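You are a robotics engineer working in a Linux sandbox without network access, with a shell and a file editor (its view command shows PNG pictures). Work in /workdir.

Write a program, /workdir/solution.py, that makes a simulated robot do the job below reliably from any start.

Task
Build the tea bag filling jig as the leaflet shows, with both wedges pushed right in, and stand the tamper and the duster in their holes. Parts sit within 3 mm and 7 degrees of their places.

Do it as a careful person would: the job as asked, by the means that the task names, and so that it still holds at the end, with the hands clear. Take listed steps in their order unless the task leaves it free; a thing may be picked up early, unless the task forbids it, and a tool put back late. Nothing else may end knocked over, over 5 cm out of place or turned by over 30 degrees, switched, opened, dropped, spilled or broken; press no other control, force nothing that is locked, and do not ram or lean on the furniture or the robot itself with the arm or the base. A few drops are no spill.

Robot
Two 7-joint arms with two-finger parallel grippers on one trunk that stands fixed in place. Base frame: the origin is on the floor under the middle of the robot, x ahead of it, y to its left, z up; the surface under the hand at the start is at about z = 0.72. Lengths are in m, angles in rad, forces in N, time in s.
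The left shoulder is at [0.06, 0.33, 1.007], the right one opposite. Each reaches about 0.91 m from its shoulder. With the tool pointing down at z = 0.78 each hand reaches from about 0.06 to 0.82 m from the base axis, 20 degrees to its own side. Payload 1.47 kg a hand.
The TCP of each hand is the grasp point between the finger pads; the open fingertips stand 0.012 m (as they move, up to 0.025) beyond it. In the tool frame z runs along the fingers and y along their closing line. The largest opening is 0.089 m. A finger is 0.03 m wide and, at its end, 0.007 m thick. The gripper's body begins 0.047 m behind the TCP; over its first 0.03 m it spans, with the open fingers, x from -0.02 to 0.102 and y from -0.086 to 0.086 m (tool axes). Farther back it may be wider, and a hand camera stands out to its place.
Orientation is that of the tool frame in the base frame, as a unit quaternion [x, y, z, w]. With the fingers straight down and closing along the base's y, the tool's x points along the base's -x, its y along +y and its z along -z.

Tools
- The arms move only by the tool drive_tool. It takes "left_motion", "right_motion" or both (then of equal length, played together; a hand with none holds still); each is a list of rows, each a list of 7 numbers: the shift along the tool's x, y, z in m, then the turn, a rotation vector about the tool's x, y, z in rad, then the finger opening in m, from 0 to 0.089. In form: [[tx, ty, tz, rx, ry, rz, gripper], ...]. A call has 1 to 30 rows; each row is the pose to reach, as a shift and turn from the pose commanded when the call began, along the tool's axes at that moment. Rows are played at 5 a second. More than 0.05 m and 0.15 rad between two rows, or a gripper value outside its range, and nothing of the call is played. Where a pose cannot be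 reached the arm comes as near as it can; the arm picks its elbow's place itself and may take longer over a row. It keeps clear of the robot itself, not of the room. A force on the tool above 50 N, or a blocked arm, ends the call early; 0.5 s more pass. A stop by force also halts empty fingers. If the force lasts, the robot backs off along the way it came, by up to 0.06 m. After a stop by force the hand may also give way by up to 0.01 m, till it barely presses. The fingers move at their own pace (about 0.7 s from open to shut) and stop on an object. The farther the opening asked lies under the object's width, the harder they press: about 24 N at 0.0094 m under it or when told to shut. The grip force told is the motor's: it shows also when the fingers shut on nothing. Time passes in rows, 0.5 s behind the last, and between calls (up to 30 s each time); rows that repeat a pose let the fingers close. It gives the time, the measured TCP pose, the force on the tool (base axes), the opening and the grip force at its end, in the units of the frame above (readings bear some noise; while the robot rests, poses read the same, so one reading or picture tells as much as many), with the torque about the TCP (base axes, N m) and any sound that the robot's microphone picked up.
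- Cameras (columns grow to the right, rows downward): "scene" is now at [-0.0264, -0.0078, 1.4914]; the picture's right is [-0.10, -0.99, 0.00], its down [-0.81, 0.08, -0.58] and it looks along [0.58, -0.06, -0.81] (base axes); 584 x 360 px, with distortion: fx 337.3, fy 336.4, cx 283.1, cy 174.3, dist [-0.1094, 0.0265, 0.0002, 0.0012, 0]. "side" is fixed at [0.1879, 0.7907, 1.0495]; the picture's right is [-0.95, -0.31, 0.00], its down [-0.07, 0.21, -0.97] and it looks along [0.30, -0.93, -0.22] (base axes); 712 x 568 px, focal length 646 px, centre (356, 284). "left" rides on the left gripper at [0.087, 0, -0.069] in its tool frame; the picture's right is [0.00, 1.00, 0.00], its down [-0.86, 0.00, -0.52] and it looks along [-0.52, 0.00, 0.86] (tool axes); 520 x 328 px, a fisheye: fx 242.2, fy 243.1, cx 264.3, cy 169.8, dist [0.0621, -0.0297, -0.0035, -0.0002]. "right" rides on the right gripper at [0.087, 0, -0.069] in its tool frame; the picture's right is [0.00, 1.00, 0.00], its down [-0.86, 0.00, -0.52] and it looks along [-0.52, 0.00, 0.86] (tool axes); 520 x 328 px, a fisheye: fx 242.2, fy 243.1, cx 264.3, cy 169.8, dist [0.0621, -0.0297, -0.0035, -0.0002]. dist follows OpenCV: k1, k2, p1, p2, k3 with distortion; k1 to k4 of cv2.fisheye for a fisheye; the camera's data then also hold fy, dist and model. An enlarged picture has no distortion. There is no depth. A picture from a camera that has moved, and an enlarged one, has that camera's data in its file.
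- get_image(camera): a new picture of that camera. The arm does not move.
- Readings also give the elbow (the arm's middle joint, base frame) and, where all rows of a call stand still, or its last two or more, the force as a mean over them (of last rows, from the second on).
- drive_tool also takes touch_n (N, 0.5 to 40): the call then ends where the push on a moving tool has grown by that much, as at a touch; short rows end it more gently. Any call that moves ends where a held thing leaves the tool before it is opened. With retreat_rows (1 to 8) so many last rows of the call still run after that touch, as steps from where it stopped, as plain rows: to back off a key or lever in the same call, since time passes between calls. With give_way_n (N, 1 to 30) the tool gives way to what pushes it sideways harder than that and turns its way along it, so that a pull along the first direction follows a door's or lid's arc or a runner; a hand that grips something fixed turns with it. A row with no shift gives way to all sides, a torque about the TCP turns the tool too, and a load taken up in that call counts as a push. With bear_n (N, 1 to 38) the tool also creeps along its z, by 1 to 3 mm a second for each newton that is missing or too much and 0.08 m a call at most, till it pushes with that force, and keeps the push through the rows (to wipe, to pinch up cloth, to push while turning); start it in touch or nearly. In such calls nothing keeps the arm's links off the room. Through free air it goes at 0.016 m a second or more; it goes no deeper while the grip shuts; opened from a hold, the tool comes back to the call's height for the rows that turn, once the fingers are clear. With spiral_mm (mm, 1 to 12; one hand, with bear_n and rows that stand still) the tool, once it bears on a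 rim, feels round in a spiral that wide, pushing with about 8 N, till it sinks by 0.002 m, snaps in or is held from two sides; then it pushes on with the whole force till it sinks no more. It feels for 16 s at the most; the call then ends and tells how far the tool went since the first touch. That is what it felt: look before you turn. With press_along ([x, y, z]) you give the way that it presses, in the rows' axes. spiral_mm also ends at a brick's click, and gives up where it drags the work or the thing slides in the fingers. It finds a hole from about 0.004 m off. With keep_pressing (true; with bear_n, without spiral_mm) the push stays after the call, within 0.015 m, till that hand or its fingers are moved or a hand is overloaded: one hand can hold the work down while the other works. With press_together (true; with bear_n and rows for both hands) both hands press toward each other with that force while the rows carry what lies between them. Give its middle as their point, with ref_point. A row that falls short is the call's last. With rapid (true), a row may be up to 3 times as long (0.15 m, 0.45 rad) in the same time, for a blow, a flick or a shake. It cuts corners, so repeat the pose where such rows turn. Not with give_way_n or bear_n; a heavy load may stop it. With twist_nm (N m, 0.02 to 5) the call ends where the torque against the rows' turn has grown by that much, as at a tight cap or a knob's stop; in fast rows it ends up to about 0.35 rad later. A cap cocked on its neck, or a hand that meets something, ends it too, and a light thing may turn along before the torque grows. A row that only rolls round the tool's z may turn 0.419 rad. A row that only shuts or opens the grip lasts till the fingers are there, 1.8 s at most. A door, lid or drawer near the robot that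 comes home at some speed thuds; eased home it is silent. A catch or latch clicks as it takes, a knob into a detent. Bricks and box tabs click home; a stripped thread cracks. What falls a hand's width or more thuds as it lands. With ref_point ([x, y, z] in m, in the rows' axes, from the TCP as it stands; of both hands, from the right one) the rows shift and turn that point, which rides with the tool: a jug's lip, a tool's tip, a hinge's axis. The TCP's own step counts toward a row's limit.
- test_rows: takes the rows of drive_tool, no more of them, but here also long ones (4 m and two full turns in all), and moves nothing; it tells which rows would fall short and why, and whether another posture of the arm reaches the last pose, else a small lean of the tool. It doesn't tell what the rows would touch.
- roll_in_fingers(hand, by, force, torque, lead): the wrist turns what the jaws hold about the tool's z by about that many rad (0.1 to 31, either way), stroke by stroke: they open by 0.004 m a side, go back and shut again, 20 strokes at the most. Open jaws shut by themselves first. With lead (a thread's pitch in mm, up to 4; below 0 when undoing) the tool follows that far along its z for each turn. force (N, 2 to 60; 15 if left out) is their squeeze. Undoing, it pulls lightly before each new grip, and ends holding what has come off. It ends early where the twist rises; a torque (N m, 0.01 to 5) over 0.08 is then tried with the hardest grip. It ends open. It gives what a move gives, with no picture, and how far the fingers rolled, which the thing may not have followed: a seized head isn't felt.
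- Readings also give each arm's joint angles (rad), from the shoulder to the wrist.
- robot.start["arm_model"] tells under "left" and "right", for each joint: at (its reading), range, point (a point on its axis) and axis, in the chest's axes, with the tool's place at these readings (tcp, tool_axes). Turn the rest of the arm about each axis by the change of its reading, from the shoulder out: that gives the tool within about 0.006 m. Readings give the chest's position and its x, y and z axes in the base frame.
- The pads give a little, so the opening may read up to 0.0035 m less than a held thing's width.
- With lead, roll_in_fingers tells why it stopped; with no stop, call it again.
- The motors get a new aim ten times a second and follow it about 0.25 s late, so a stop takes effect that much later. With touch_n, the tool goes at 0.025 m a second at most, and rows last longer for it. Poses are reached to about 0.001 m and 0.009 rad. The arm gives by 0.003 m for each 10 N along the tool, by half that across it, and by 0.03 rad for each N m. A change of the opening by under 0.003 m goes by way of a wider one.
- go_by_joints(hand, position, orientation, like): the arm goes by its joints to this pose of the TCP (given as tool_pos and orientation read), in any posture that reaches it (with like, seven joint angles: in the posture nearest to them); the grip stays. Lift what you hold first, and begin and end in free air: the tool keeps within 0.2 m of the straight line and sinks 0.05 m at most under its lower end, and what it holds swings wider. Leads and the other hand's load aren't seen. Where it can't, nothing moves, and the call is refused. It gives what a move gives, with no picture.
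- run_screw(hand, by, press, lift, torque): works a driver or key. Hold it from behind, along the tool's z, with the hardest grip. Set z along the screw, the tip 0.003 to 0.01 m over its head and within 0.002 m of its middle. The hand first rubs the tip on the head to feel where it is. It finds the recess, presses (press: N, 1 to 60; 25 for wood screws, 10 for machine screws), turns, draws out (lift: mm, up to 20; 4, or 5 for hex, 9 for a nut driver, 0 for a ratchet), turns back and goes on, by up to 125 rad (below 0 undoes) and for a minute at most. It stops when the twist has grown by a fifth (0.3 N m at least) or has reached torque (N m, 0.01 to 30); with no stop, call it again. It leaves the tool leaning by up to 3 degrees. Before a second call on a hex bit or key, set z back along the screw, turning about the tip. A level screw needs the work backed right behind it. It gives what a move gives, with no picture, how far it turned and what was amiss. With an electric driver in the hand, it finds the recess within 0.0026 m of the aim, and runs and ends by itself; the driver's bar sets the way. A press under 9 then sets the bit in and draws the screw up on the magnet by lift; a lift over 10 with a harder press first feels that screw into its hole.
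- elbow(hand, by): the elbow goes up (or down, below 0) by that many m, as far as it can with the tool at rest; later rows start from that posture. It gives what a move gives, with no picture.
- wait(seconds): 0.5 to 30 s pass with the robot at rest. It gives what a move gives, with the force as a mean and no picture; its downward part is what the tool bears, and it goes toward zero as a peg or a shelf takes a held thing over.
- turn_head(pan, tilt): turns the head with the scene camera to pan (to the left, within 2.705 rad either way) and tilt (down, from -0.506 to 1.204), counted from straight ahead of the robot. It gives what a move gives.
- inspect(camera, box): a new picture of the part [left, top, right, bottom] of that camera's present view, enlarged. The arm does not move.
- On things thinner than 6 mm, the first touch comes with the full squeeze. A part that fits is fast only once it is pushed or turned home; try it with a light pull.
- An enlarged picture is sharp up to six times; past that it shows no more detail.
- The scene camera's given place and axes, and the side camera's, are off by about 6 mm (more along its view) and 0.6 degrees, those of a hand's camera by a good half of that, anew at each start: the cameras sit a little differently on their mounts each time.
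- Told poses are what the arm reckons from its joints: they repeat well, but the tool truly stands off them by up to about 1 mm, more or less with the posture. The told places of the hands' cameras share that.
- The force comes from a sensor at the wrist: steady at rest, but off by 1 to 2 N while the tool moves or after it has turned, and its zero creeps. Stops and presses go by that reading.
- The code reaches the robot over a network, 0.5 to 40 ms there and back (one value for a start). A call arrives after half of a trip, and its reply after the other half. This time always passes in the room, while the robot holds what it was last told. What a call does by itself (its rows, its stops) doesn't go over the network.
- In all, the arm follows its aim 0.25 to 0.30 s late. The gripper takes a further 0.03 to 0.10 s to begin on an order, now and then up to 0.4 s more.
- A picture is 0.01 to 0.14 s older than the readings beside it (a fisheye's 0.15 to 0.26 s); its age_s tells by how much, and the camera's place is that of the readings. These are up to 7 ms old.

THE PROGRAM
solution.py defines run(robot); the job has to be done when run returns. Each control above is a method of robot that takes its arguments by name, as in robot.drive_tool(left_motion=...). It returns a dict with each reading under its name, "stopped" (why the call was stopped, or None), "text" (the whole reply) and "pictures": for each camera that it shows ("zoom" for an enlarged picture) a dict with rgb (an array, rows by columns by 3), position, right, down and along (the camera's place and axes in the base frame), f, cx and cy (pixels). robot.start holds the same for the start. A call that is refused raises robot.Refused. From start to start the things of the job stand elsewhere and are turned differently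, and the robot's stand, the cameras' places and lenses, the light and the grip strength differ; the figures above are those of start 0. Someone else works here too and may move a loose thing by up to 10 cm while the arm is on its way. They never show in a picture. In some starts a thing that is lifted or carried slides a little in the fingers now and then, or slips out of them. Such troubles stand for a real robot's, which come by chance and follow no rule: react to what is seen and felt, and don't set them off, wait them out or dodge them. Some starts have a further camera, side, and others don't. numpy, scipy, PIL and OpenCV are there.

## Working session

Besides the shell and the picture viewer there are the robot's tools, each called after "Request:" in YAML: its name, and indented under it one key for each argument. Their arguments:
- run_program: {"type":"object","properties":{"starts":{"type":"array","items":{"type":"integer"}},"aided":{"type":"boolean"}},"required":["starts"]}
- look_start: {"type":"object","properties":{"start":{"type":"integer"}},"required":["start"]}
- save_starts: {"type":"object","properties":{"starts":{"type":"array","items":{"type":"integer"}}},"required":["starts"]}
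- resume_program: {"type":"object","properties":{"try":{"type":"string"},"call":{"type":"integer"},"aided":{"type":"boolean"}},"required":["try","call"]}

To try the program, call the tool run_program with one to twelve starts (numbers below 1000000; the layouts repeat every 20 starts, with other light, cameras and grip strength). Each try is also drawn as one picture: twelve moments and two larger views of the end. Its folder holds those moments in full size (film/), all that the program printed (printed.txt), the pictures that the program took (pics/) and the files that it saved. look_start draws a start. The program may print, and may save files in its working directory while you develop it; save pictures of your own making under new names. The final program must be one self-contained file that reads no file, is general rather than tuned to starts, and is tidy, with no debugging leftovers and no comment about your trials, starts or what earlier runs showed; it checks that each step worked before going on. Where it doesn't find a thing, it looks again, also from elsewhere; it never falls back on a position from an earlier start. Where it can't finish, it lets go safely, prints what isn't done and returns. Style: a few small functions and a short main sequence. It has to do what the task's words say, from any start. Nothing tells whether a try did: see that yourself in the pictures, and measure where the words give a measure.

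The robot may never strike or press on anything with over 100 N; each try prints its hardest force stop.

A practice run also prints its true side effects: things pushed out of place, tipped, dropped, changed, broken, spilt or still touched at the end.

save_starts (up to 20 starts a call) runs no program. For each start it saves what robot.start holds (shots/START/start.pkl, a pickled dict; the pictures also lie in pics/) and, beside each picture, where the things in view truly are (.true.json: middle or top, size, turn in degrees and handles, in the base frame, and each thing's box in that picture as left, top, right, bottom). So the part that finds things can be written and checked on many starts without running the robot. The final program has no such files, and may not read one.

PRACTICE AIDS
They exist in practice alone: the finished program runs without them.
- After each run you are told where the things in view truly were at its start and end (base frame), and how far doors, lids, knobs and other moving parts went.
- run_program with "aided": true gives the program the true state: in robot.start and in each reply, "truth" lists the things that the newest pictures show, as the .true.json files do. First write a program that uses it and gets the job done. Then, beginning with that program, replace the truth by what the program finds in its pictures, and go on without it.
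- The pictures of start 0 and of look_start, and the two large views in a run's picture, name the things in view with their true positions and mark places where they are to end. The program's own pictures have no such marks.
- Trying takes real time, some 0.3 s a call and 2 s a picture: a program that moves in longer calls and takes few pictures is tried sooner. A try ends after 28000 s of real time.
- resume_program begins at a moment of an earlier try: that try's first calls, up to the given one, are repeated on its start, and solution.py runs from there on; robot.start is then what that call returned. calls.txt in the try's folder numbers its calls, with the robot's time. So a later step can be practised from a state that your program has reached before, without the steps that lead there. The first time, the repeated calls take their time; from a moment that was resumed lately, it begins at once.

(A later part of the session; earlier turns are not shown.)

```bash
cd /workdir; cat src/a_shapes.py src/b_vision.py src/c_arm.py
```

```text
"""Build the tea bag filling jig.

The parts are found by matching their shapes to enlarged pictures.  Each is gripped where the hand
has room both at the part and at its seat, lined up with the seat in one picture of the hand's own
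camera, set in by touch, and looked at again before the next one is fetched.
"""
from copy import copy
from dataclasses import dataclass, replace
from functools import cached_property, lru_cache
from itertools import product
from operator import itemgetter

import cv2
import numpy as np
from scipy.optimize import least_squares
from scipy.spatial import ConvexHull
from scipy.spatial.transform import Rotation

MM = 0.001
DEG = np.pi / 180
X, Y, Z = np.eye(3)


class Trouble(Exception):
    """A step did not work."""


def attempt(step, *arguments):
    """Run a step and tell whether it worked."""
    try:
        step(*arguments)
    except Trouble as trouble:
        print(f"Setback: {trouble}.")
        log("SETBACK", trouble)  #dev
        return False
    return True


# ---------------------------------------------------------------- poses (4 x 4 matrices)

def frame(shift=(0, 0, 0), turn=(0, 0, 0)):
    pose = np.eye(4)
    pose[:3, :3], pose[:3, 3] = Rotation.from_rotvec(turn).as_matrix(), shift
    return pose


def poses_of(turns, shifts):
    poses = np.tile(np.eye(4), (len(turns), 1, 1))
    poses[:, :3, :3], poses[:, :3, 3] = turns, shifts
    return poses


def inverse(pose):
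    return np.linalg.inv(pose)


def carry(pose, points):
    """Points moved by a pose, or by each of a list of poses."""
    if pose.ndim == 3:
        return points @ pose[:, :3, :3].transpose(0, 2, 1) + pose[:, None, :3, 3]
    return points @ pose[:3, :3].T + pose[:3, 3]


def shifted(pose, shift):
    return frame(shift) @ pose


def turn_of(pose):
    return Rotation.from_matrix(pose[..., :3, :3]).as_rotvec()


def unit(vectors):
    return vectors / (np.linalg.norm(vectors, axis=-1, keepdims=True) + 1e-12)


# ---------------------------------------------------------------- shapes (sizes in mm)

def oblong(length, width, z, x=0, y=0, radius=0):
    """Corners of a level rectangle, rounded by the radius."""
    angles = np.linspace(0, np.pi / 2, 4 if radius else 1)
    return np.array([[x + sx * (length / 2 - radius) + radius * np.cos(a + k * np.pi / 2),
                      y + sy * (width / 2 - radius) + radius * np.sin(a + k * np.pi / 2), z]
                     for k, (sx, sy) in enumerate([(1, 1), (-1, 1), (-1, -1), (1, -1)]) for a in angles])


def oval(length, width, z, x=0, y=0):
    a = np.arange(32) * np.pi / 16
    return np.c_[x + 0.5015 * length * np.cos(a), y + 0.5015 * width * np.sin(a), np.full(32, z)]


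def block(xs, ys, zs):
    return np.array([[x, y, z] for x in xs for y in ys for z in zs], float)


def lathed(*profile):
    return np.vstack([oval(diameter, diameter, z) for diameter, z in profile])


def eased(length, width, height, radius, ease, x=0):
    """A box with rounded corners whose top and bottom edges are eased."""
    levels = [(0, ease), (0.3 * ease, 0.3 * ease), (ease, 0)]
    levels += [(height - z, inset) for z, inset in levels]
    return np.vstack([oblong(length - 2 * i, width - 2 * i, z, x, 0, max(radius - i, 0.01)) for z, i in levels])


class Shape:
    """Convex pieces, with points along their edges and along marks (rims of holes) on their faces."""

    def __init__(self, pieces, marks=(), step=2.0):
        self.pieces, self.marks = pieces, marks
        hulls = [ConvexHull(piece * MM) for piece in pieces]
        self.solids = [np.unique(hull.equations.round(7), axis=0) for hull in hulls]
        self.facets = np.vstack([hull.points[hull.simplices] for hull in hulls])
        self.corners = np.vstack([hull.points[hull.vertices] for hull in hulls])
        rows = []
        for hull, solid in zip(hulls, self.solids):
            edges = self.sample(self.hull_edges(hull), step * MM)
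            others = [other for other in self.solids if other is not solid]
            rows.append(edges[np.all([outside(o, edges[:, :3]) > 5e-5 for o in others] + [edges[:, 12] > 0], axis=0)])
        for rim, normal in marks:
            rows.append(self.sample([(a, b, normal, normal) for a, b in zip(rim * MM, np.roll(rim * MM, 1, 0))],
                                    step * MM))
        rows = np.vstack(rows)
        self.points, self.tangents, self.left, self.right = np.split(rows[:, :12], 4, axis=1)
        self.lengths = rows[:, 12]
        bend = np.sum(self.left * self.right, axis=1)
        self.sharp = (bend < 0.4) | (bend > 0.99999)
        self.skin = np.vstack([self.corners, self.points])
        self.skin = self.skin[np.unique((self.skin / (1.5 * step * MM)).round(), axis=0, return_index=True)[1]]
        self.low, self.high = self.corners.min(0), self.corners.max(0)
        self.middle, self.radius = (self.low + self.high) / 2, np.linalg.norm(self.high - self.low) / 2

    @staticmethod
    def hull_edges(hull):
        normals = hull.equations[:, :3]
        return [(*hull.points[np.delete(hull.simplices[i], k)], normals[i], normals[j])
                for i, around in enumerate(hull.neighbors) for k, j in enumerate(around)
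                if j > i and normals[i] @ normals[j] < 0.9999]

    @staticmethod
    def sample(edges, step):
        rows = []
        for a, b, left, right in edges:
            length = np.linalg.norm(b - a)
            count = max(1, round(length / step))
            rows += [[*(a + (b - a) * (k + 0.5) / count), *((b - a) / length), *left, *right, length / count]
                     for k in range(count) if length > 0.2 * MM]
        return np.array(rows)

    def shown(self, eyes, index=slice(None)):
        """Which edge points form an outline or a crease for each eye (given in the shape's frame)."""
        left, right = (eyes @ side[index].T > np.sum(self.points[index] * side[index], axis=1)
                       for side in (self.left, self.right))
        return (left != right) | (left & self.sharp[index])

    def edges(self, pose, index):
        """Some of the edge points and their tangents, with the shape at a pose."""
        return carry(pose, self.points[index]), self.tangents[index] @ pose[:3, :3].T

    def exits(self, points, eye, share=1.0):
        """How far along the way from each point to the eye it leaves the shape; 0 if it meets none within the share."""
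        exits, rays = np.zeros(len(points)), eye - points
        near = np.linalg.norm(np.cross(self.middle - points, unit(rays)), axis=1) < self.radius
        for solid in self.solids:
            start, slope = points[near] @ solid[:, :3].T + solid[:, 3] + 0.1 * MM, rays[near] @ solid[:, :3].T + 1e-12
            enter = np.where(slope < 0, -start / slope, 0).max(axis=1)
            leave = np.where(slope > 0, -start / slope, 1).min(axis=1)
            exits[near] = np.maximum(exits[near], leave * (np.maximum(enter, 0) < np.minimum(leave, share)))
        return exits

    def gaps(self, points, limit):
        """How far each point lies from the shape, up to the limit; below 0 inside it."""
        gaps, margin = np.full(points.shape[:-1], float(limit)), max(limit, 0)
        near = np.all((points > self.low - margin) & (points < self.high + margin), axis=-1)
        if near.any():
            gaps[near] = np.minimum(limit, np.min([outside(solid, points[near]) for solid in self.solids], axis=0))
        return gaps

    @cached_property
    def dots(self):
        """Points about a centimetre apart all over the surface."""
        shares = np.array([(i, j, 16 - i - j) for i in range(17) for j in range(17 - i)]) / 16
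        dots = np.vstack([self.corners, *(shares @ self.facets)])
        return dots[np.unique((dots / 0.012).round(), axis=0, return_index=True)[1]]


def joined(bodies):
    """Several shapes, each with its pose, as one shape."""
    pieces, marks = [], []
    for shape, pose in bodies:
        pieces += [carry(pose, piece * MM) / MM for piece in shape.pieces]
        marks += [(carry(pose, rim * MM) / MM, pose[:3, :3] @ normal) for rim, normal in shape.marks]
    return Shape(pieces, marks)


def outside(solid, points):
    return (points @ solid[:, :3].T + solid[:, 3]).max(axis=1)


def hidden(bodies, points, eye, share=1.0):
    """For which points one of the bodies lies on the way to the eye."""
    exits = [shape.exits(carry(inverse(pose), points), carry(inverse(pose), eye), share) for shape, pose in bodies]
    return np.any(np.reshape(exits, (len(bodies), len(points))), axis=0)


ROW_X, TOOL_X = 20, -35                      # rows of seats across the base, from its middle
POCKETS_Y, POSTS_Y, TOOLS_Y = (-93, -31, 31, 93), (-140, 140), {"tamper": 50, "duster": -50}
BASE_TOP, FLOOR, SHOULDER, BAR_THICK, COLLAR = 24, 8, 95, 12, 43

SHAPES = {
    "base": Shape([block((-55, 55), (-162, 162), (0, BASE_TOP))],
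                  [(oblong(35.4, 51.4, BASE_TOP, ROW_X, y), Z) for y in POCKETS_Y]
                  + [(oblong(41.2, 15.2, BASE_TOP, ROW_X, y), Z) for y in POSTS_Y]
                  + [(oval(d, d, BASE_TOP, TOOL_X, y), Z) for d, y in zip((15.6, 19.6), TOOLS_Y.values())], step=3),
    "holder": Shape([eased(50, 34, 50.2, 5, 0.8), np.vstack([oval(41.2, 26.7, z) for z in (40, 73.8)])],
                    [(oval(39.4, 24.9, 73.8), Z), (oblong(43, 29, 50.2, radius=2), Z)]),
    "upright": Shape([np.vstack([oblong(12, 36, 0), oblong(14, 40, 1.5), oblong(14, 40, SHOULDER)]),
                      np.vstack([oblong(14, 26, SHOULDER), oblong(14, 26, 125.2), oblong(12.4, 22, 127)])],
                     [(oblong(10.4, 11, side * 7, 112.4)[:, ::-1], side * X) for side in (-1, 1)]),
    "bar": Shape([block((-175, 175), (-27, 27), (0, BAR_THICK))],
                 [(rim, side * Z) for z, side in ((BAR_THICK, 1), (0, -1)) for rim in
                  [oval(17.6, 17.6, z, y) for y in POCKETS_Y] + [oblong(15.2, 27.2, z, y) for y in POSTS_Y]], step=3),
    "wedge": Shape([eased(18, 18, 18, 1, 1, 10.5),
                    np.vstack([block((-12.5, 2), (-5, 5), (0, 9.5)), block((-19.5,), (-3, 3), (0, 6))])], step=1),
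    "funnel": Shape([lathed((13, 0), (16, 2), (16, COLLAR)), lathed((26, COLLAR), (26, 45)),
                     lathed((26, 45), (52, 63), (52, 75))], [(oval(49, 49, 75), Z)]),
    "tamper": Shape([lathed((11, 0), (14, 2), (14, 70)), lathed((14, 70), (22, 76), (22, 90), (14, 95))]),
    "funnel rack": Shape([block((-62.5, 62.5), (-62.5, 62.5), (0, 30))],
                         [(oval(17.2, 17.2, 30, x, y), Z) for x in (-42, 42) for y in (-42, 42)], step=3),
    "tool rack": Shape([block((-29, 29), (-108, 108), (0, 24))],
                       [(oblong(41.2, 15.2, 24, 0, y), Z) for y in (85, 30)]
                       + [(oval(d, d, 24, 0, y), Z) for d, y in ((15.6, -25), (19.6, -80))], step=3),
    "duster": Shape([lathed((15, 0), (18, 2), (18, 58), (17.4, 70)), lathed((16, 70), (21, 91), (14, 97))],
                    [(oval(18, 18, 58)[k:k + 2], unit(oval(18, 18, 0)[k])) for k in range(31)]),
}


def fingertip(gap):
    """How far the fingertips stand beyond the TCP at this opening."""
    return np.interp(gap, np.array([0, 15, 30, 40, 55, 70, 89]) * MM, np.array([24.3, 25, 25, 24, 21.7, 18.3, 12]) * MM)


@lru_cache(None)
def hand_shape(gap_mm):
    """The gripper with its camera and the wrist behind it, in the tool frame."""
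    half, tip = gap_mm / 2, fingertip(gap_mm * MM) / MM
    knuckle_y, knuckle_z = (np.interp(gap_mm, [0, 30, 55, 89], v) for v in ([52, 66, 76, 87], [-40, -47, -55, -70]))
    finger = [block((-16, 16), (half, half + 6.6), (tip - 41, tip)),
              block((-9, 9), (half + 6, half + 13.3), (tip - 41, tip - 9)),
              np.vstack([block((-14, 14), (half + 2, half + 16), (tip - 41,)),
                         block((-14, 14), (half / 2 + 5, half + 22), (tip - 68,))]),
              np.vstack([block((-8, 8), (half + 16,), (tip - 42,)), block((-8, 8), (45,), (knuckle_z - 26,)),
                         block((-8, 8), (knuckle_y,), (knuckle_z - 4, knuckle_z + 4))])]
    body = [np.vstack([block((-22, 22), (-51, 51), (-47,)), block((-36, 36), (-52, 52), (-125,)),
                       oval(80, 90, -160)]),
            lathed((84, -160), (84, -215)), block((-59, -30), (-20, 20), (-120, -81)),
            np.vstack([block((x,), (-14, 14), (z,)) for x, z in ((73, -77), (95, -65), (107, -87), (85, -99))]),
            np.vstack([block((30,), (-6, 6), (-130, -116)), block((82,), (-6, 6), (-97, -83))])]
    return Shape(finger + [piece * (1, -1, 1) for piece in finger] + body, step=3)



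# ---------------------------------------------------------------- matching shapes to pictures

class View:
    """An enlarged (undistorted) picture, its camera's pose, and a mask of where the robot is not in the way."""

    def __init__(self, picture, mount):
        self.told = np.eye(4)
        self.told[:3] = np.column_stack([picture[key] for key in ("right", "down", "along", "position")])
        self.told[:3, :3] = Rotation.from_matrix(self.told[:3, :3]).as_matrix()
        self.pose = self.told @ mount
        self.f, self.centre = picture["f"], np.array([picture["cx"], picture["cy"]]) - 0.5
        self.rgb, self.size = picture["rgb"], np.array(picture["rgb"].shape[1::-1])
        self.free, self.filtered = np.ones(self.size[::-1], bool), {}
        tints = np.log((self.smooth[::4, ::4, 0] + 6) / (self.smooth[::4, ::4, 2] + 6))
        self.cast = np.clip(np.percentile(tints, 30), -0.25, 0.25)

    @property
    def smooth(self):
        if "smooth" not in self.filtered:
            self.filtered["smooth"] = cv2.GaussianBlur(self.rgb.astype(np.float32), (0, 0), 0.8)
        return self.filtered["smooth"]

    def mask(self, hands, balls):
        """Leave out what the hands' shapes and the balls round the arms' links hide."""
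        cells = np.stack(np.meshgrid(*(np.arange(2, n, 4) for n in self.size)), axis=-1)
        rays = unit(np.c_[cells.reshape(-1, 2) - self.centre, np.full(cells.size // 2, self.f)]) @ self.told[:3, :3].T
        eye = self.told[:3, 3]
        along = np.maximum(rays @ (balls - eye).T, 0)
        covered = np.any(np.sum((balls - eye) ** 2, axis=1) - along ** 2 < LINK_RADIUS ** 2, axis=1)
        covered |= hidden(hands, eye + 1.5 * rays, eye, 0.99)
        covered = cv2.dilate(covered.reshape(cells.shape[:2]).astype(np.uint8), np.ones((3, 3)))
        self.free = cv2.resize(covered, self.size.tolist(), interpolation=cv2.INTER_NEAREST) == 0
        return self

    def project(self, points):
        local = (points - self.pose[:3, 3]) @ self.pose[:3, :3]
        return self.f * local[..., :2] / np.maximum(local[..., 2:], 0.01) + self.centre

    def inside(self, pixels, border=3):
        kept = np.clip(pixels, border, self.size - 1 - border)
        return np.all(kept == pixels, axis=-1) & self.free[kept[..., 1].astype(int), kept[..., 0].astype(int)]

    def scale(self, point):
        """Pixels per metre at the point."""
        return self.f / max((point - self.pose[:3, 3]) @ self.pose[:3, 2], 0.05)

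    def field(self, blur):
        """The direction of the picture's edges as a doubled angle, about 1 long on a clear edge."""
        if blur not in self.filtered:
            image = cv2.GaussianBlur(np.sqrt(self.rgb, dtype=np.float32), (0, 0), max(0.9, 0.6 * blur))
            gx, gy = (cv2.Sobel(image, cv2.CV_32F, *order, scale=1 / 8) for order in ((1, 0), (0, 1)))
            xx, yy, xy = (cv2.GaussianBlur(a.sum(axis=2), (0, 0), 0.7 * blur) for a in (gx * gx, gy * gy, gx * gy))
            faint = (0.13 / max(1.0, 0.6 * blur)) ** 2
            self.filtered[blur] = np.dstack([xx - yy, 2 * xy]) / (xx + yy + faint)[..., None]
        return self.filtered[blur]

    def shows(self, points, blockers):
        return self.inside(self.project(points)) & ~hidden(blockers, points, self.pose[:3, 3])

    def visible(self, shape, pose, blockers=()):
        """Indices of the shape's edge points that this view shows."""
        index = np.flatnonzero(shape.shown(carry(inverse(pose), self.pose[:3, 3])))
        return index[self.shows(carry(pose, shape.points[index]), [(shape, pose), *blockers])]

    def trace(self, points, tangents):
        """Pixels of edge points, the edges' normals there, and how far they are foreshortened."""
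        pixels = self.project(points)
        along = self.project(points + tangents * MM) - pixels
        return pixels, unit(along[..., ::-1] * (1, -1)), np.linalg.norm(along, axis=-1)


def lookup(image, pixels):
    flat = pixels.reshape(-1, 2).astype(np.float32)
    grid = np.resize(flat, (len(flat) // 1000 + 1, 1000, 2))
    values = cv2.remap(image, grid, None, cv2.INTER_LINEAR, borderMode=cv2.BORDER_REPLICATE)
    return values.reshape(grid.shape[0] * 1000, -1)[:len(flat)].reshape(*pixels.shape[:-1], -1)


def agreement(view, points, tangents, blur):
    """How well the picture's edges run along the given ones, and the weight of each point."""
    pixels, normals, stretch = view.trace(points, tangents)
    field = lookup(view.field(blur), pixels)
    nx, ny = normals[..., 0], normals[..., 1]
    return field[..., 0] * (nx * nx - ny * ny) + field[..., 1] * 2 * nx * ny, stretch * view.inside(pixels)


def scores(shape, poses, views, slack, thin=1):
    """For many poses at once: how well the shape's edges match the views, within about the slack."""
    total, seen = np.zeros(len(poses)), np.zeros(len(poses))
    middles = carry(poses, shape.middle[None])[:, 0]
    chosen = np.arange(0, len(shape.points), thin * max(1, int(slack / MM / 1.5)))
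    for view in views:
        pixels, scale = view.project(middles), view.scale(middles.mean(axis=0))
        near = np.flatnonzero(np.all(np.abs(pixels - view.size / 2) < view.size / 2 + shape.radius * scale, axis=1))
        for batch in np.array_split(near, len(near) // 1000 + 1) if len(near) else ():
            turns, places = poses[batch, :3, :3], poses[batch, :3, 3]
            which, index = np.nonzero(shape.shown(np.einsum("nij,ni->nj", turns, view.pose[:3, 3] - places), chosen))
            points, tangents = (np.einsum("nij,nj->ni", turns[which], a[chosen[index]])
                                for a in (shape.points, shape.tangents))
            match, weight = agreement(view, points + places[which], tangents, max(1, round(0.6 * slack * scale)))
            weight = weight * shape.lengths[chosen[index]]
            count, inside, length, fitting = (np.bincount(which, w, len(batch)) + 1e-12
                                              for w in (None, weight > 0, weight, weight * match))
            total[batch] += inside / count * fitting / length * (inside > 0.5)
            seen[batch] += inside / count
    return total / np.maximum(seen, 0.8)


def shortlist(shape, poses, views, slack):
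    """The more promising poses, with their scores."""
    if len(poses) > 1500:
        poses = poses[np.argsort(-scores(shape, poses, views, slack, thin=5))[:1500]]
    return poses, scores(shape, poses, views, slack) if len(poses) else np.zeros(0)


def warmth(views, points):
    """How much redder than blue the points look in each view, against the view's palest parts; nan if unseen."""
    found = []
    for view in views:
        pixels = view.project(points)
        colour = lookup(view.smooth, pixels) + 6
        found.append(np.where(view.inside(pixels), np.log(colour[..., 0] / colour[..., 2]) - view.cast, np.nan))
    return np.array(found)


def edge_offsets(view, pixels, normals, reach):
    """How far along each normal the nearest clear edge lies (pixels), and how clear it is."""
    steps = np.arange(-np.ceil(2 * reach) - 3, np.ceil(2 * reach) + 4) / 2
    line = pixels[:, None] + steps[:, None] * normals[:, None]
    along = (normals[:, ::-1] * (1, -1))[:, None]
    profile = sum(lookup(view.smooth, line + k * along) for k in (-1.2, 0, 1.2)) / 3
    slope = np.linalg.norm(profile[:, 2:] - profile[:, :-2], axis=2) / np.sqrt(profile[:, 1:-1].mean(axis=2) + 10)
    before, middle, after = slope[:, :-2], slope[:, 1:-1], slope[:, 2:]
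    clear = np.where((middle >= before) & (middle > after), middle ** 2 / (middle ** 2 + 0.5 ** 2), 0)
    best = np.argmax(clear * middle ** 0.3 * np.exp(-(steps[2:-2] / reach) ** 2), axis=1)
    before, middle, after, clear = (a[np.arange(len(best)), best] for a in (before, middle, after, clear))
    fraction = np.clip((before - after) / (2 * np.minimum(before - 2 * middle + after, -1e-9)), -0.5, 0.5)
    return steps[2:-2][best] + fraction / 2, clear


@dataclass
class Match:
    pose: np.ndarray
    quality: float          # share of the visible edges that the pictures bear out
    seen: float             # share of the outline that is in view


def spread_of(shifts, turns):
    """A spread from three shifts in mm and three turns in degrees."""
    return np.r_[np.array(shifts) * MM, np.array(turns) * DEG]


def fit(shape, guess, views, spread, blockers=(), reach=3 * MM, axes=None, prior=None):
    """Draw a pose onto the edges of the views.

    spread gives how far the shape may lie from the prior (the guess, if there is none): three shifts
    and three turns, along and about the given axes (by default the base frame's, at the shape's origin).
    """
    prior = guess if prior is None else prior
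    axes = frame(prior[:3, 3]) if axes is None else axes
    local = inverse(axes) @ prior

    def posed(change):
        return axes @ frame(change[:3], change[3:]) @ local

    first = inverse(axes) @ guess @ inverse(local)
    change, stiffness = np.r_[first[:3, 3], turn_of(first)], np.diag(1 / np.square(spread))
    for round_, width in enumerate(reach * np.array([1, 0.8, 0.6, 0.45, 0.3, 0.2, 0.12, 0.1, 0.1])):
        pose, nudged = posed(change), [posed(change + 1e-5 * e) for e in np.eye(6)]
        if round_ % 4 == 0:
            indices = [view.visible(shape, pose, blockers) for view in views]
        normal, pull, found, length = stiffness.copy(), -stiffness @ change, 0.0, 1e-9
        for view, index in zip(views, indices):
            if len(index) < 5:
                continue
            points, tangents = shape.edges(pose, index)
            pixels, normals, stretch = view.trace(points, tangents)
            window = max(1.5, width * view.scale(points.mean(axis=0)))
            offsets, clear = edge_offsets(view, pixels, normals, window)
            slopes = np.column_stack([np.sum((view.project(carry(p, shape.points[index])) - pixels) * normals, axis=1)
                                      for p in nudged]) / 1e-5
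            span = stretch * shape.lengths[index] / MM
            weight = span * clear / (1 + (2.5 * offsets / window) ** 2) ** 2 / 8
            normal += slopes.T * weight @ slopes
            pull += slopes.T @ (weight * offsets)
            found += np.sum(span * np.minimum(1, 2 * clear) * (np.abs(offsets) < 0.75 * window))
            length += span.sum()
        change = change + np.linalg.solve(normal, pull)
    pose = posed(change)
    seen = [shape.lengths[index].sum() / shape.lengths[shape.shown(carry(inverse(pose), view.pose[:3, 3]))].sum()
            for view, index in zip(views, indices)]
    return Match(pose, found / length, max(seen))


def grid_round(pose, axes, spread, radius, most):
    """At most so many poses that cover twice the spread round a pose (the first of them), and their spacing."""
    for step in 1.5 * MM * 1.15 ** np.arange(40):
        steps = step * np.repeat((1, 1 / radius), 3)
        counts = (2 * np.array(spread) / steps).astype(int)
        if np.prod(2 * counts + 1) <= most:
            break
    grid = steps * list(product(*(sorted(range(-count, count + 1), key=abs) for count in counts)))
    changes = poses_of(Rotation.from_rotvec(grid[:, 3:]).as_matrix(), grid[:, :3])
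    return axes @ changes @ inverse(axes) @ pose, step


def search(shape, guess, views, spread, blockers=(), axes=None, most=1500):
    """Like fit, but it also starts from the most promising poses round the guess, and takes the best."""
    axes = frame(carry(guess, shape.middle)) if axes is None else axes
    poses, step = grid_round(guess, axes, spread, shape.radius, most)
    box = block(*np.c_[shape.low, shape.high])
    marks, boxes, matches, index = scores(shape, poses, views, step), carry(poses, box), [], 0
    while len(matches) < 5 and marks[index] > -1:
        matches.append(fit(shape, poses[index], views, spread, blockers, max(2 * MM, 1.3 * step), axes, guess))
        for pose in (poses[index], matches[-1].pose):
            marks[np.abs(boxes - carry(pose, box)).max(axis=(1, 2)) < 0.9 * step] = -1
        index = marks.argmax()
    return max(matches, key=lambda match: match.quality + 0.02 * (match is matches[0]))


# ---------------------------------------------------------------- the arms' joints

LINK_RADIUS = 0.05


class Joints:
    """Kinematics of one arm, for many postures at once; solutions leave the third joint as it is."""

    def __init__(self, model, chest):
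        self.points, self.axes = np.array(model["point"]) + chest, unit(np.array(model["axis"]))
        self.zero, self.limits = np.array(model["at"]), np.array(model["range"])
        self.tool = np.eye(4)
        self.tool[:3] = np.column_stack([*model["tool_axes"], np.array(model["tcp"]) + chest])
        self.side = np.sign(self.points[0, 1])

    def forward(self, angles):
        """Tool poses, and the points and directions of the joints' axes."""
        pose, points, axes = np.tile(np.eye(4), (len(angles), 1, 1)), [], []
        for point, axis, turn in zip(self.points, self.axes, (angles - self.zero).T):
            points.append(pose[:, :3, :3] @ point + pose[:, :3, 3])
            axes.append(pose[:, :3, :3] @ axis)
            turns = Rotation.from_rotvec(turn[:, None] * axis).as_matrix()
            pose = pose @ poses_of(turns, point - turns @ point)
        return pose @ self.tool, np.stack(points, 1), np.stack(axes, 1)

    def seeds(self, poses):
        """Rough angles for the poses, with the elbow upright."""
        angles = np.tile([0, 0, 0, 1.6, 0, 1.4, 0.0], (len(poses), 1))
        out = poses[:, :3, 3] - 0.2 * poses[:, :3, 2] - self.points[0]
        angles[:, 0] = -self.side * np.arctan2(out[:, 1], out[:, 0])
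        now, _, axes = self.forward(angles)
        angles[:, 6] = np.arctan2(np.sum(np.cross(now[:, :3, 1], poses[:, :3, 1]) * axes[:, 6], axis=1),
                                  np.sum(now[:, :3, 1] * poses[:, :3, 1], axis=1))
        return angles

    def solve(self, poses, seed=None, leeway=0):
        """Joint angles for the poses, and how awkward each is: infinite where it is out of easy reach.

        The joints may go by the leeway beyond the ranges in which they work with ease.
        """
        angles, free = self.seeds(poses) if seed is None else np.tile(seed, (len(poses), 1)), [0, 1, 3, 4, 5, 6]
        for _ in range(22):
            now, points, axes = self.forward(angles)
            error = np.c_[poses[:, :3, 3] - now[:, :3, 3], 0.3 * turn_of(poses @ inverse(now))]
            slopes = np.concatenate([np.cross(axes, now[:, None, :3, 3] - points), 0.3 * axes], axis=2)[:, free]
            step = np.linalg.solve(slopes @ slopes.transpose(0, 2, 1) + 2e-4 * np.eye(6), slopes @ error[..., None])
            angles[:, free] += step[..., 0] * np.minimum(1, 0.35 / (np.abs(step).max(axis=1) + 1e-9))
        angles[:, 6] = (angles[:, 6] + np.pi) % (2 * np.pi) - np.pi
        room = np.minimum(angles - self.limits[:, 0], self.limits[:, 1] - angles)
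        slack = np.c_[room[:, 6] - 0.15, room[:, 3] - 0.1, angles[:, 3] - 0.75, angles[:, 5] - 0.2,
                      1.9 - np.abs(angles[:, 4])]
        reached = (np.linalg.norm(error, axis=1) < 2 * MM) & (slack.min(axis=1) > -leeway)
        awkward = np.sum(np.maximum(0, 1 - slack / 0.4) ** 2, axis=1) + 2 * np.maximum(0, angles[:, 0] - 0.6)
        return angles, np.where(reached, awkward, np.inf)

    def balls(self, angles):
        """Centres of balls of radius LINK_RADIUS that cover the links."""
        _, points, axes = self.forward(angles)
        shoulder, elbow, wrist, flange = (points[:, k] for k in (1, 3, 4, 6))
        bend = wrist + axes[:, 4] * np.sum((elbow - wrist) * axes[:, 4], axis=1, keepdims=True)
        centres = [a + (b - a) * t for a, b in ((shoulder, elbow), (bend, wrist)) for t in np.linspace(0.1, 1, 6)]
        above = axes[:, 6] * np.sum((wrist - flange) * axes[:, 6], axis=1, keepdims=True)
        centres += [elbow + 0.085 * self.side * axes[:, 3], bend + 0.04 * self.side * axes[:, 3],
                    wrist - 0.05 * self.side * axes[:, 5], flange + 0.6 * above, flange + 1.1 * above]
        return np.stack(centres, 1)
```

```bash
cd /workdir; cat src/d_plan.py src/e_hand.py src/f_bench.py
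```

```text
# ---------------------------------------------------------------- room for the hand

@dataclass(eq=False)
class Thing:
    kind: str
    pose: np.ndarray

    @property
    def body(self):
        return SHAPES[self.kind], self.pose

    @property
    def middle(self):
        return carry(self.pose, SHAPES[self.kind].middle)


TABLE_Z = 0.72
TABLE_X, TABLE_Y = (-250, 85), (-460, 440)                 # the working area round the base, in mm
SURROUNDINGS = Shape([block((-900, 600), (-585, -485), (-100, 900)),                       # the wall
                      np.vstack([block((85, 270), (-455, -20), (0,)), block((232, 270), (-455, -20), (275,))]),
                      np.vstack([block((90, 270), (5, 435), (0,)), block((120, 270), (5, 435), (273,))])], step=6)
UNSURVEYED = Shape([block(TABLE_X, TABLE_Y, (0, 150))], step=20)
PARKED = {side: Shape([block((-200, 370), (side * 265, side * 530), (960, 1500))], step=20) for side in (-1, 1)}


def clearance(shape, pose, bodies, limit):
    """The least gap between a shape and the bodies, up to the limit."""
    for other, place in bodies:
        into = inverse(place) @ pose
        middle = carry(into, shape.middle)
        if np.linalg.norm(middle - np.clip(middle, other.low, other.high)) < shape.radius + limit:
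            limit = other.gaps(carry(into, shape.skin), limit).min()
            limit = shape.gaps(carry(inverse(into), other.skin), limit).min()
    return limit


def least_gaps(points, bodies, limit):
    """For each set of points, the least gap to the bodies, up to the limit."""
    low, high = points.reshape(-1, 3).min(axis=0), points.reshape(-1, 3).max(axis=0)
    gaps = np.full(len(points), limit)
    for shape, pose in bodies:
        middle = carry(pose, shape.middle)
        if np.linalg.norm(middle - np.clip(middle, low, high)) < shape.radius + limit:
            gaps = np.minimum(gaps, shape.gaps(carry(inverse(pose), points), limit).min(axis=1))
    return gaps


def link_room(joints, angles, walls):
    """For each posture, the least gap between the arm's links and the walls."""
    return least_gaps(joints.balls(angles), walls, 0.05 + LINK_RADIUS) - LINK_RADIUS


def lowest(shape, pose):
    return carry(pose, shape.corners)[:, 2].min()


@dataclass(eq=False)
class Grip:
    tool: np.ndarray        # the tool's pose in the part's frame
    width: float
    cost: float

    def hand(self, slack):
        return hand_shape(round(min(self.width + slack, 0.089) / MM))


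# For each part: the closing axis, the width, a point between the pads, how far the fingertips' corners go past
# that point lengthwise and sideways (all in mm), and a cost that ranks the grips.
HOLDS = {
    "holder": [(Y, 34, (0, 0, 38), 11, 16, 0), (Y, 34, (0, 0, 43), 7, 16, 0.4), (X, 50, (0, 0, 38), 11, 15, 0.3),
               (X, 50, (0, 0, 43), 7, 15, 0.7), (Y, 34, (0, 0, 25), 5, 8, 1.5), (X, 50, (0, 0, 25), 5, 6, 1.5)],
    "upright": [(X, 14, (0, 0, 104), 14, 16, 0), (X, 14, (0, 0, 116), 10, 16, 0.4), (Y, 26, (0, 0, 113), 12, 16, 0.2),
                (Y, 40, (0, 0, 86), 10, 16, 0.3), (Y, 40, (0, 0, 72), 20, 5, 1), (Y, 40, (0, 0, 45), 20, 5, 1.5),
                (X, 14, (0, 0, 45), 20, 12, 1.5)],
    "bar": [(Y, 54, (x, 0, 6), 4, 16, abs(x) / 25) for x in (*range(-45, 46, 15), -170, -120, 120, 170)],
    "wedge": [(across, 18, (10.5, 0, 9), 6.5, 6.5, abs(across[2])) for across in (Y, -Y, Z, -Z)]
             + [(across, 39, (0, 0, 9), 8, 6.3, 1) for across in (X, -X)],
    "funnel": [(Y, 52, (0, 0, 69), 14, 16, 0), (Y, 16, (0, 0, 22), 14, 8, 1.5)],
    "tamper": [(Y, 22, (0, 0, 83), 12, 16, 0), (Y, 22, (0, 0, 83), 22, 8.5, 0.7), (Y, 14, (0, 0, 42), 16, 6, 1.5)],
    "duster": [(Y, 20, (0, 0, 72), 12, 16, 0), (Y, 18, (0, 0, 40), 16, 6.5, 0.7)],
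}
# The parts in the leaflet's order, and how far each goes into its seat.
DEPTHS = {"holder": 16 * MM, "upright": 16 * MM, "bar": 32 * MM, "wedge": 21 * MM, "funnel": COLLAR * MM,
          "tamper": 16 * MM, "duster": 16 * MM}
LIFTING_COST = 3                             # a grip that costs more is only good for sliding a part
SPINS = {"holder": 2, "upright": 2, "bar": 2, "wedge": 1, "funnel": 24, "tamper": 24, "duster": 24}


def contact(shape, grip):
    """How far up from near the fingertips both pads bear on the part."""
    pad = block(np.arange(-14, 15), (0,), np.arange(-38, -1)) * MM + Z * fingertip(grip.width)
    faces = [carry(grip.tool, pad + Y * side * (grip.width / 2 - 0.2 * MM)) for side in (-1, 1)]
    touching = pad[np.all(shape.gaps(np.array(faces), MM) < 0, axis=0)]
    return pad[:, 2].max() - touching[:, 2].min() if len(touching) > 15 else 0


@lru_cache(None)
def grips(kind):
    """All ways to hold a part: each hold with the fingers leaning about the closing axis."""
    found, shape = [], SHAPES[kind]
    for (across, width, point, deep, wide, cost), side in product(HOLDS[kind], (1, -1)):
        level, down = np.eye(4), -X if across[2] else -Z
        level[:3] = np.column_stack([np.cross(across, down), across, down, np.array(point) * MM])
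        for lean in np.arange(0, 181, 10) * DEG:
            cos, sin = np.cos(lean), np.sin(lean)
            tip = np.array([side * (wide - 16 * abs(cos)), 0, np.sign(cos) * (deep - 16 * sin)]) * MM
            grip = Grip(level @ frame(tip, Y * side * lean) @ frame(-Z * fingertip(width * MM)), width * MM, cost)
            room, bearing = clearance(grip.hand(8 * MM), grip.tool, [(shape, np.eye(4))], 0.01), contact(shape, grip)
            if room > 3 * MM and bearing > 2.5 * MM:
                found.append(replace(grip, cost=cost + 0.5 * max(0, 6 - bearing / MM)))
    return found


def spins(kind):
    """The turns about its own axis that leave a part looking the same."""
    return np.array([frame(turn=Z * 2 * np.pi * k / SPINS[kind]) for k in range(SPINS[kind])])


@dataclass
class Stance:
    """A hand's pose at a part, the part's matching pose, the spare opening of the fingers and the wrist's angle."""
    tool: np.ndarray
    part: np.ndarray
    slack: float
    wrist: float
    cost: float


class Site:
    """The stances that one hand can take at one pose of a part, worked out as they are asked for."""

    def __init__(self, joints, kind, pose, bodies, walls, table, fetching, partners):
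        self.joints, self.shape, self.bodies, self.walls = joints, SHAPES[kind], bodies + walls, walls
        hover = 0 if fetching else DEPTHS[kind] + 0.01
        self.rise, self.eye_height = (0.08, 0.07) if fetching else (hover + 0.04, hover)
        self.slacks, self.wanted = ((0.016, 0.009), 0.012) if fetching else ((0.006, 0.016), 0.006)
        dots = carry(shifted(pose, Z * hover), self.shape.dots)
        self.watched = dots[np.argsort(dots[:, 2])[::1 + len(dots) // 16]]
        self.parts, self.known = pose @ spins(kind), {}
        self.tools = np.array([self.parts @ grip.tool for grip in grips(kind)])
        lean = np.arccos(np.clip(-self.tools[..., 2, 2], -1, 1))
        tried = (lean < 66 * DEG) & (np.abs(self.tools[..., 2, 1]) < 0.7)
        if partners:
            tried &= np.any([np.isfinite(site.costs).any(axis=1, keepdims=True) for site in partners], axis=0)
        for index in np.flatnonzero(tried.any(axis=1)):
            corners = carry(self.tools[index], grips(kind)[index].hand(0).corners)
            tried[index] &= corners[..., 2].min(axis=1) > table + 1.4 * MM
        self.costs, self.angles = np.full(lean.shape, np.inf), np.zeros((*lean.shape, 7))
        if tried.any():
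            self.angles[tried], low = joints.solve(self.tools[tried])
            aside = pose[:3, 0] * hover * (kind == "wedge")
            above, high = joints.solve(shifted(self.tools[tried], Z * self.rise + aside))
            high[np.abs(above - self.angles[tried]).max(axis=1) > 1] = np.inf
            self.costs[tried] = 0.6 * low + 0.3 * high + (lean[tried] / (35 * DEG)) ** 2

    def best(self, index, grip, wrist=None):
        """The cheapest stance with a grip; turning the wrist away from the given angle costs extra."""
        best, costs = Stance(None, None, 0, 0, np.inf), self.costs[index]
        if wrist is not None:
            costs = costs + 5 * self.shape.radius * np.abs(self.angles[index, :, 6] - wrist)
        for k in np.argsort(costs):
            for extra, slack in enumerate(self.slacks):
                cost = costs[k] + 0.6 * extra
                if cost < best.cost:
                    if (index, k, slack) not in self.known:
                        self.known[index, k, slack] = self.crowding(grip.hand(slack), index, k)
                    cost += self.known[index, k, slack]
                if cost < best.cost:
                    best = Stance(self.tools[index, k], self.parts[k], slack, self.angles[index, k, 6], cost)
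        return best

    def crowding(self, hand, index, k):
        """A cost for how near the hand and the arm come to things on the way down, and for a poor view."""
        tool, part = self.tools[index, k], [(self.shape, self.parts[k])]
        room = min(self.wanted, link_room(self.joints, self.angles[index, k][None], self.walls)[0] - 5 * MM)
        for rise in np.array([0, 0.2, 0.45, 1]) * self.rise:
            room = clearance(hand, shifted(tool, Z * rise), self.bodies, room)
            if room < 0.2 * self.wanted or clearance(hand, shifted(tool, Z * rise), part, 2 * MM) < 2 * MM:
                return np.inf
        eye = (tool @ LENS)[:3, 3] + Z * self.eye_height
        near = [(shape, pose) for shape, pose in self.bodies
                if np.linalg.norm(carry(pose, shape.middle) - self.watched[-1]) < shape.radius + 0.1]
        grazing = max(0, 0.6 - unit(eye - self.watched[0])[2])
        return 4 * (1 - room / self.wanted) ** 2 + 4 * hidden(near, self.watched, eye).mean() ** 2 + 10 * grazing


def best_transfer(kind, source, target, lifting):
    """The cheapest grip that suits both sites: cost, grip and the two stances."""
    best = (np.inf, None, None, None)
    floor = np.array([grip.cost for grip in grips(kind)]) + source.costs.min(axis=1) + target.costs.min(axis=1)
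    for index in np.argsort(floor):
        if floor[index] >= best[0]:
            break
        grip = grips(kind)[index]
        if lifting and grip.cost > LIFTING_COST:
            continue
        down = target.best(index, grip)
        up = source.best(index, grip, down.wrist) if np.isfinite(down.cost) else down
        if grip.cost + up.cost + down.cost < best[0]:
            best = (grip.cost + up.cost + down.cost, grip, up, down)
    return best


@lru_cache(None)
def seats(kind):
    """Where the parts of a kind belong, in the base's frame."""
    bar_top, across = FLOOR + SHOULDER + BAR_THICK, Z * np.pi / 2
    places = {"holder": [((ROW_X, y, FLOOR), across) for y in POCKETS_Y],
              "upright": [((ROW_X, y, FLOOR), across) for y in POSTS_Y],
              "bar": [((ROW_X, 0, FLOOR + SHOULDER), across)],
              "wedge": [((ROW_X, y + np.sign(y) * 5.5, bar_top), np.sign(y) * across) for y in POSTS_Y],
              "funnel": [((ROW_X, y, bar_top - COLLAR), 0 * Z) for y in POCKETS_Y],
              **{tool: [((TOOL_X, y, FLOOR), 0 * Z)] for tool, y in TOOLS_Y.items()}}
    return [frame(np.array(place) * MM, turn) for place, turn in places.get(kind, ())]


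def sits(kind, pose, seat):
    """Whether a part is in its seat; a wedge counts once its tip has entered the tenon."""
    change, middle = inverse(seat) @ pose, SHAPES[kind].middle
    shift = carry(change, middle) - middle
    if kind == "wedge":
        shift[0] -= np.clip(shift[0], 0, 15 * MM)
    turn = np.abs(turn_of(change @ spins(kind))[:, 2]).min() * (SPINS[kind] <= 2)
    return np.linalg.norm(shift) < 3.5 * MM and change[2, 2] > np.cos(6 * DEG) and turn < 9 * DEG


# The ways in which a part can lie besides standing: the direction in the part that then points down.
FALLEN = {"holder": (X, Y, Z), "upright": (X, Y), "wedge": (X, Y, -Y, Z), "funnel": ((61, 0, -18), Z),
          "tamper": ((74, 0, -4),), "duster": (X,)}


@lru_cache(None)
def rests(kind):
    """The poses in which a part can rest on the plane z = 0, with its middle over the origin; standing first."""
    found = []
    for down in unit(np.array([-Z, *FALLEN.get(kind, ())])):
        pose = frame(turn=np.arccos(-down[2]) * (unit(np.cross(down, -Z)) if abs(down[2]) < 0.99 else Y))
        found.append(shifted(pose, -np.r_[carry(pose, SHAPES[kind].middle)[:2], lowest(SHAPES[kind], pose)]))
    return found


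def laid_flat(kind, pose, height):
    """The nearest pose in which a part rests on a level plane at this height."""
    turned, rest = max(product(pose @ spins(kind), rests(kind)), key=lambda pair: pair[0][2, :3] @ pair[1][2, :3])
    return frame([*carry(pose, SHAPES[kind].middle)[:2], height], Z * turn_of(turned @ inverse(rest))[2]) @ rest


# ---------------------------------------------------------------- driving a hand

POINTING_DOWN = frame(turn=Y * np.pi)
LENS = frame((0.087, 0, -0.069), Y * -0.544) @ frame(turn=Z * np.pi / 2)      # a hand's camera in its tool frame
WIDE_OPEN, FINGER_THICK = 89 * MM, 6.2 * MM


class Hand:
    """One arm with its gripper and camera.  aim is the commanded pose; grasp is the load's pose in the tool."""

    def __init__(self, robot, name, readings):
        self.robot, self.name, self.readings = robot, name, readings
        self.joints = Joints(robot.start["arm_model"][name], np.array(robot.start["chest position"]))
        self.side = int(self.joints.side)
        self.aim, self.opening = self.pose, WIDE_OPEN
        self.load = self.grasp = self.grip = None
        self.parked = False

    def reading(self, name):
        return np.array(self.readings[f"{self.name}_{name}"], float)

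    @property
    def pose(self):
        return frame(self.reading("tool_pos"), Rotation.from_quat(self.reading("orientation")).as_rotvec())

    @property
    def load_pose(self):
        return self.pose @ self.grasp

    @property
    def shape(self):
        return hand_shape(int(np.clip(round(self.reading("finger_gap") / MM), 0, 89)))

    @property
    def holding(self):
        return self.load is not None and self.reading("finger_gap") > self.opening + 2 * MM

    def placing(self, pose, shift=(0, 0, 0)):
        """The tool's pose that brings the load to a pose, shifted."""
        return shifted(pose, shift) @ inverse(self.grasp)

    def call(self, control, aim=None, **arguments):
        """Use one of the robot's controls; tells why it stopped early, if it did."""
        try:
            reply = getattr(self.robot, control)(**arguments)
        except self.robot.Refused as refusal:
            raise Trouble(f"the robot refused {control}") from refusal
        self.readings.update(reply)
        self.aim = self.pose if reply["stopped"] else self.aim if aim is None else aim
        return reply["stopped"]

    def move(self, *targets, speed=0.12, **options):
        """Go straight to a pose, or to several in turn."""
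        steps = [np.zeros(6)]
        for target in targets:
            change = inverse(self.aim) @ target
            step = np.r_[change[:3, 3], turn_of(change)]
            way, turn = np.linalg.norm((step - steps[-1]).reshape(2, 3), axis=1)
            count = int(np.clip(np.ceil(max(way / speed / 0.2, turn / 0.08)), 1, 30 // len(targets)))
            steps += list(np.linspace(steps[-1], step, 1 + count)[1:])
        rows = [[*step.tolist(), self.opening] for step in steps[1:]]
        return self.call("drive_tool", targets[-1], **{f"{self.name}_motion": rows}, **options)

    def rise(self, height, **options):
        return self.move(shifted(self.aim, Z * height), **options)

    def steer(self, *targets, **options):
        """Move so that the measured pose, rather than the commanded one, comes to the targets."""
        lag = inverse(self.pose) @ self.aim
        return self.move(*(target @ lag for target in targets), **options)

    def swing(self, target, angles):
        """Go to a pose by the joints or, where that is refused, along the same path by rows."""
        try:
            return self.call("go_by_joints", target, hand=self.name, position=target[:3, 3].tolist(),
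                             orientation=Rotation.from_matrix(target[:3, :3]).as_quat().tolist(), like=angles.tolist())
        except Trouble:
            path = self.joints.forward(np.linspace(self.reading("joint angles"), angles, 13))[0]
            stops = (self.move(*poses, speed=0.15) for poses in np.split(path[1:], 4))
            return next(filter(None, stops), None) or self.move(target)

    def rest(self, seconds=0.5):
        self.call("wait", seconds=seconds)

    def set_fingers(self, opening):
        self.opening = float(np.clip(opening, 0, WIDE_OPEN))
        self.call("drive_tool", **{f"{self.name}_motion": [[0, 0, 0, 0, 0, 0, self.opening]] * 3})


# ---------------------------------------------------------------- the bench: what is known, and getting about

class Bench:
    """The two hands and all things on the table.  jig is the base's pose; table is where it stood at first."""

    def __init__(self, robot):
        self.robot, self.readings = robot, dict(robot.start)
        self.hands = [Hand(robot, name, self.readings) for name in ("right", "left")]
        self.jig = self.table = None
        self.things, self.surveyed, self.at_first, self.tried = [], False, None, []
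        self.mounts = {camera: np.eye(4) for camera in ("scene", "right", "left")}
        self.head, self.sightings = None, []

    def enlarge(self, camera, box):
        picture = self.robot.inspect(camera=camera, box=[int(v) for v in box])["pictures"]["zoom"]
        balls = np.vstack([hand.joints.balls(hand.reading("joint angles")[None])[0] for hand in self.hands])
        return View(picture, self.mounts[camera]).mask([(hand.shape, hand.pose) for hand in self.hands], balls)

    def look(self, camera, points):
        """An enlarged picture of the points."""
        lens = self.robot.start["pictures"][camera]
        poses = {"scene": self.head, **{hand.name: hand.pose @ LENS for hand in self.hands}}
        local = carry(inverse(poses[camera] @ self.mounts[camera]), points)
        radius = np.arctan2(np.linalg.norm(local[:, :2], axis=1), local[:, 2])[:, None]
        radius = np.tan(np.minimum(radius, 1)) if camera == "scene" else radius
        radius *= 1 + lens["dist"][0] * radius ** 2
        pixels = lens["f"] * unit(local[:, :2]) * radius + (lens["cx"], lens["cy"])
        size, edge = np.array(lens["rgb"].shape[1::-1]), np.array([0 if camera == "scene" else 70, 0])
        low, high = np.maximum(pixels.min(axis=0) - 6, edge), np.minimum(pixels.max(axis=0) + 6, size - edge)
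        middle = np.clip((low + high) / 2, 30, size - 30)
        return self.enlarge(camera, np.r_[np.minimum(low, middle - 30), np.maximum(high, middle + 30)])

    def of_kind(self, *kinds):
        return [thing for thing in self.things if thing.kind in kinds]

    def missing(self, *kinds):
        return any(len(self.of_kind(kind)) < LOOKS[kind][0] for kind in kinds)

    def seated(self, thing):
        return any(sits(thing.kind, thing.pose, self.jig @ seat) for seat in seats(thing.kind))

    def loose(self, *kinds):
        return [thing for thing in self.of_kind(*kinds) if not self.seated(thing)]

    def bodies(self, *but):
        """All that stands on the table, without the things named and those in a hand."""
        held = [hand.load for hand in self.hands]
        found = [thing.body for thing in self.things if thing not in but and thing not in held]
        return found if self.surveyed else found + [(UNSURVEYED, self.table)]

    def walls(self, hand):
        return [(SURROUNDINGS, self.table), (PARKED[-hand.side], np.eye(4))]

    def room(self, hand, poses, angles):
        """For each posture: the gap of hand and load to the things on the table, and of the whole arm to the walls."""
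        dots = np.vstack([hand.shape.dots] + ([carry(hand.grasp, SHAPES[hand.load.kind].dots)] if hand.load else []))
        dots, walls = carry(poses, dots), self.walls(hand)
        return (np.minimum(least_gaps(dots, self.bodies(), 0.04), dots[..., 2].min(axis=1) - self.jig[2, 3]),
                np.minimum(least_gaps(dots, walls, 0.04), link_room(hand.joints, angles, walls)))

    def lifts(self, hand, pose, seed=None):
        """Some poses in free air straight above a pose, with their joint angles."""
        poses = np.array([shifted(pose, Z * height) for height in np.arange(0, 0.25, 0.02)])
        angles, costs = hand.joints.solve(poses, seed, 0.08 if seed is None else 0.5)
        if seed is not None:
            angles[0], costs[0] = seed, 0
        free = np.isfinite(costs) & (self.room(hand, poses, angles)[0] > 0.024)
        return list(zip(poses[free], angles[free]))[:7:2]

    def shortfall(self, hand, postures):
        """By how much the arm comes nearer to things than wanted while its joints run through the postures."""
        path = np.vstack([np.linspace(a, b, 2 + int(np.max(np.abs(b - a) * (30, 30, 20, 30, 15, 15, 6))))
                          for a, b in zip(postures, postures[1:])])
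        poses, share = hand.joints.forward(path)[0], np.linspace(0, 1, len(path))
        if poses[:, 2, 3].min() < poses[[0, -1], 2, 3].min() - 0.04:
            return np.inf
        table, walls = self.room(hand, poses, path)
        ends = np.minimum(walls[0] + 0.05 * share, walls[-1] + 0.05 * (1 - share))
        if table.min() < 0.014 or walls.min() < min(0.005, ends.min() - 0.003):
            return np.inf
        return max(0, np.max(np.minimum(ends, 0.025) - walls), 0.02 - table.min())

    def route(self, hand, goal):
        """A way to a pose: up, across by the joints (if need be with a detour), and down."""
        pairs = list(product(self.lifts(hand, hand.aim, hand.reading("joint angles")), self.lifts(hand, goal)))
        pairs.sort(key=lambda pair: pair[0][0][2, 3] + pair[1][0][2, 3])
        chance, best = np.random.default_rng(0), (np.inf, None)
        for trial in range(200 if pairs else 0):
            route = list(pairs[trial % len(pairs)])
            if trial >= len(pairs):
                via = route[0][1] + (route[1][1] - route[0][1]) * chance.uniform(0, 1, 7)
                via += chance.normal(0, 0.2, 7) * (1, 1, 0, 1, 0, 0, 0)
                route.insert(1, (hand.joints.forward(via[None])[0][0], via))
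                climb = route[1][0][2, 3] - max(route[0][0][2, 3], route[2][0][2, 3])
                if climb > trial * MM or not np.isfinite(hand.joints.solve(route[1][0][None], via)[1][0]):
                    continue
            best = min(best, (self.shortfall(hand, [angles for _, angles in route]), route), key=lambda b: b[0])
            if best[0] <= 0.0002 * max(5, trial - len(pairs)):
                break
        if best[1] is None:
            raise Trouble(f"the {hand.name} hand has no free way")
        return best[1]

    def go(self, hand, goal):
        route, hand.parked = self.route(hand, goal), False
        stop = route[0][0][2, 3] > hand.aim[2, 3] + MM and hand.move(route[0][0], speed=0.15)
        for pose, angles in route[1:]:
            stop = stop or hand.swing(pose, angles)
        if route[-1][0][2, 3] > goal[2, 3] + MM:
            stop = stop or (hand.move(goal, touch_n=8) if hand.load else hand.move(goal))
        if stop:
            raise Trouble(f"the {hand.name} hand was stopped on its way ({stop})")
        if np.abs(hand.pose - goal).max() > 0.03:
            raise Trouble(f"the {hand.name} hand did not get to its goal")

    def travel(self, hand, goal):
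        """Bring a hand to a pose in free air, with the other one out of the way."""
        for other in self.hands:
            if other is not hand:
                self.park(other)
        self.go(hand, goal)

    def park(self, hand):
        if not hand.parked:
            y = 0.38 if hand.side > 0 else np.clip(self.table[1, 3] - 0.36, -0.44, -0.37)
            self.go(hand, frame((0.26, y, 1.06), Z * np.pi) @ POINTING_DOWN)
            hand.parked = True

    def awkwardness(self, hand, poses, gap):
        """How awkward each pose is; infinite where it is out of reach or leaves less than the gap to things."""
        angles, costs = hand.joints.solve(np.array(poses))
        table, walls = self.room(hand, np.array(poses), angles)
        return np.where((table > gap) & (walls > 0.015), costs, np.inf)

    def vantage(self, hand, target, heading, distance):
        """A free pose from which the hand's camera looks at the target, about along the heading."""
        options = []
        for swerve, pitch, scale in product((0, -20, 20, -45, 45), (65, 55, 75, 45), (1, 0.85, 1.15)):
            pose = frame(turn=Z * (heading + swerve * DEG)) @ frame(turn=Y * (pitch - 59) * DEG) @ POINTING_DOWN
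            pose = shifted(pose, target - carry(pose @ LENS, Z * distance * scale))
            options.append((pose, abs(swerve) / 40 + abs(pitch - 65) / 30 + 3 * abs(scale - 1)))
        costs = self.awkwardness(hand, [pose for pose, _ in options], 0.035) + [cost for _, cost in options]
        return options[costs.argmin()][0] if np.isfinite(costs.min()) else None
```

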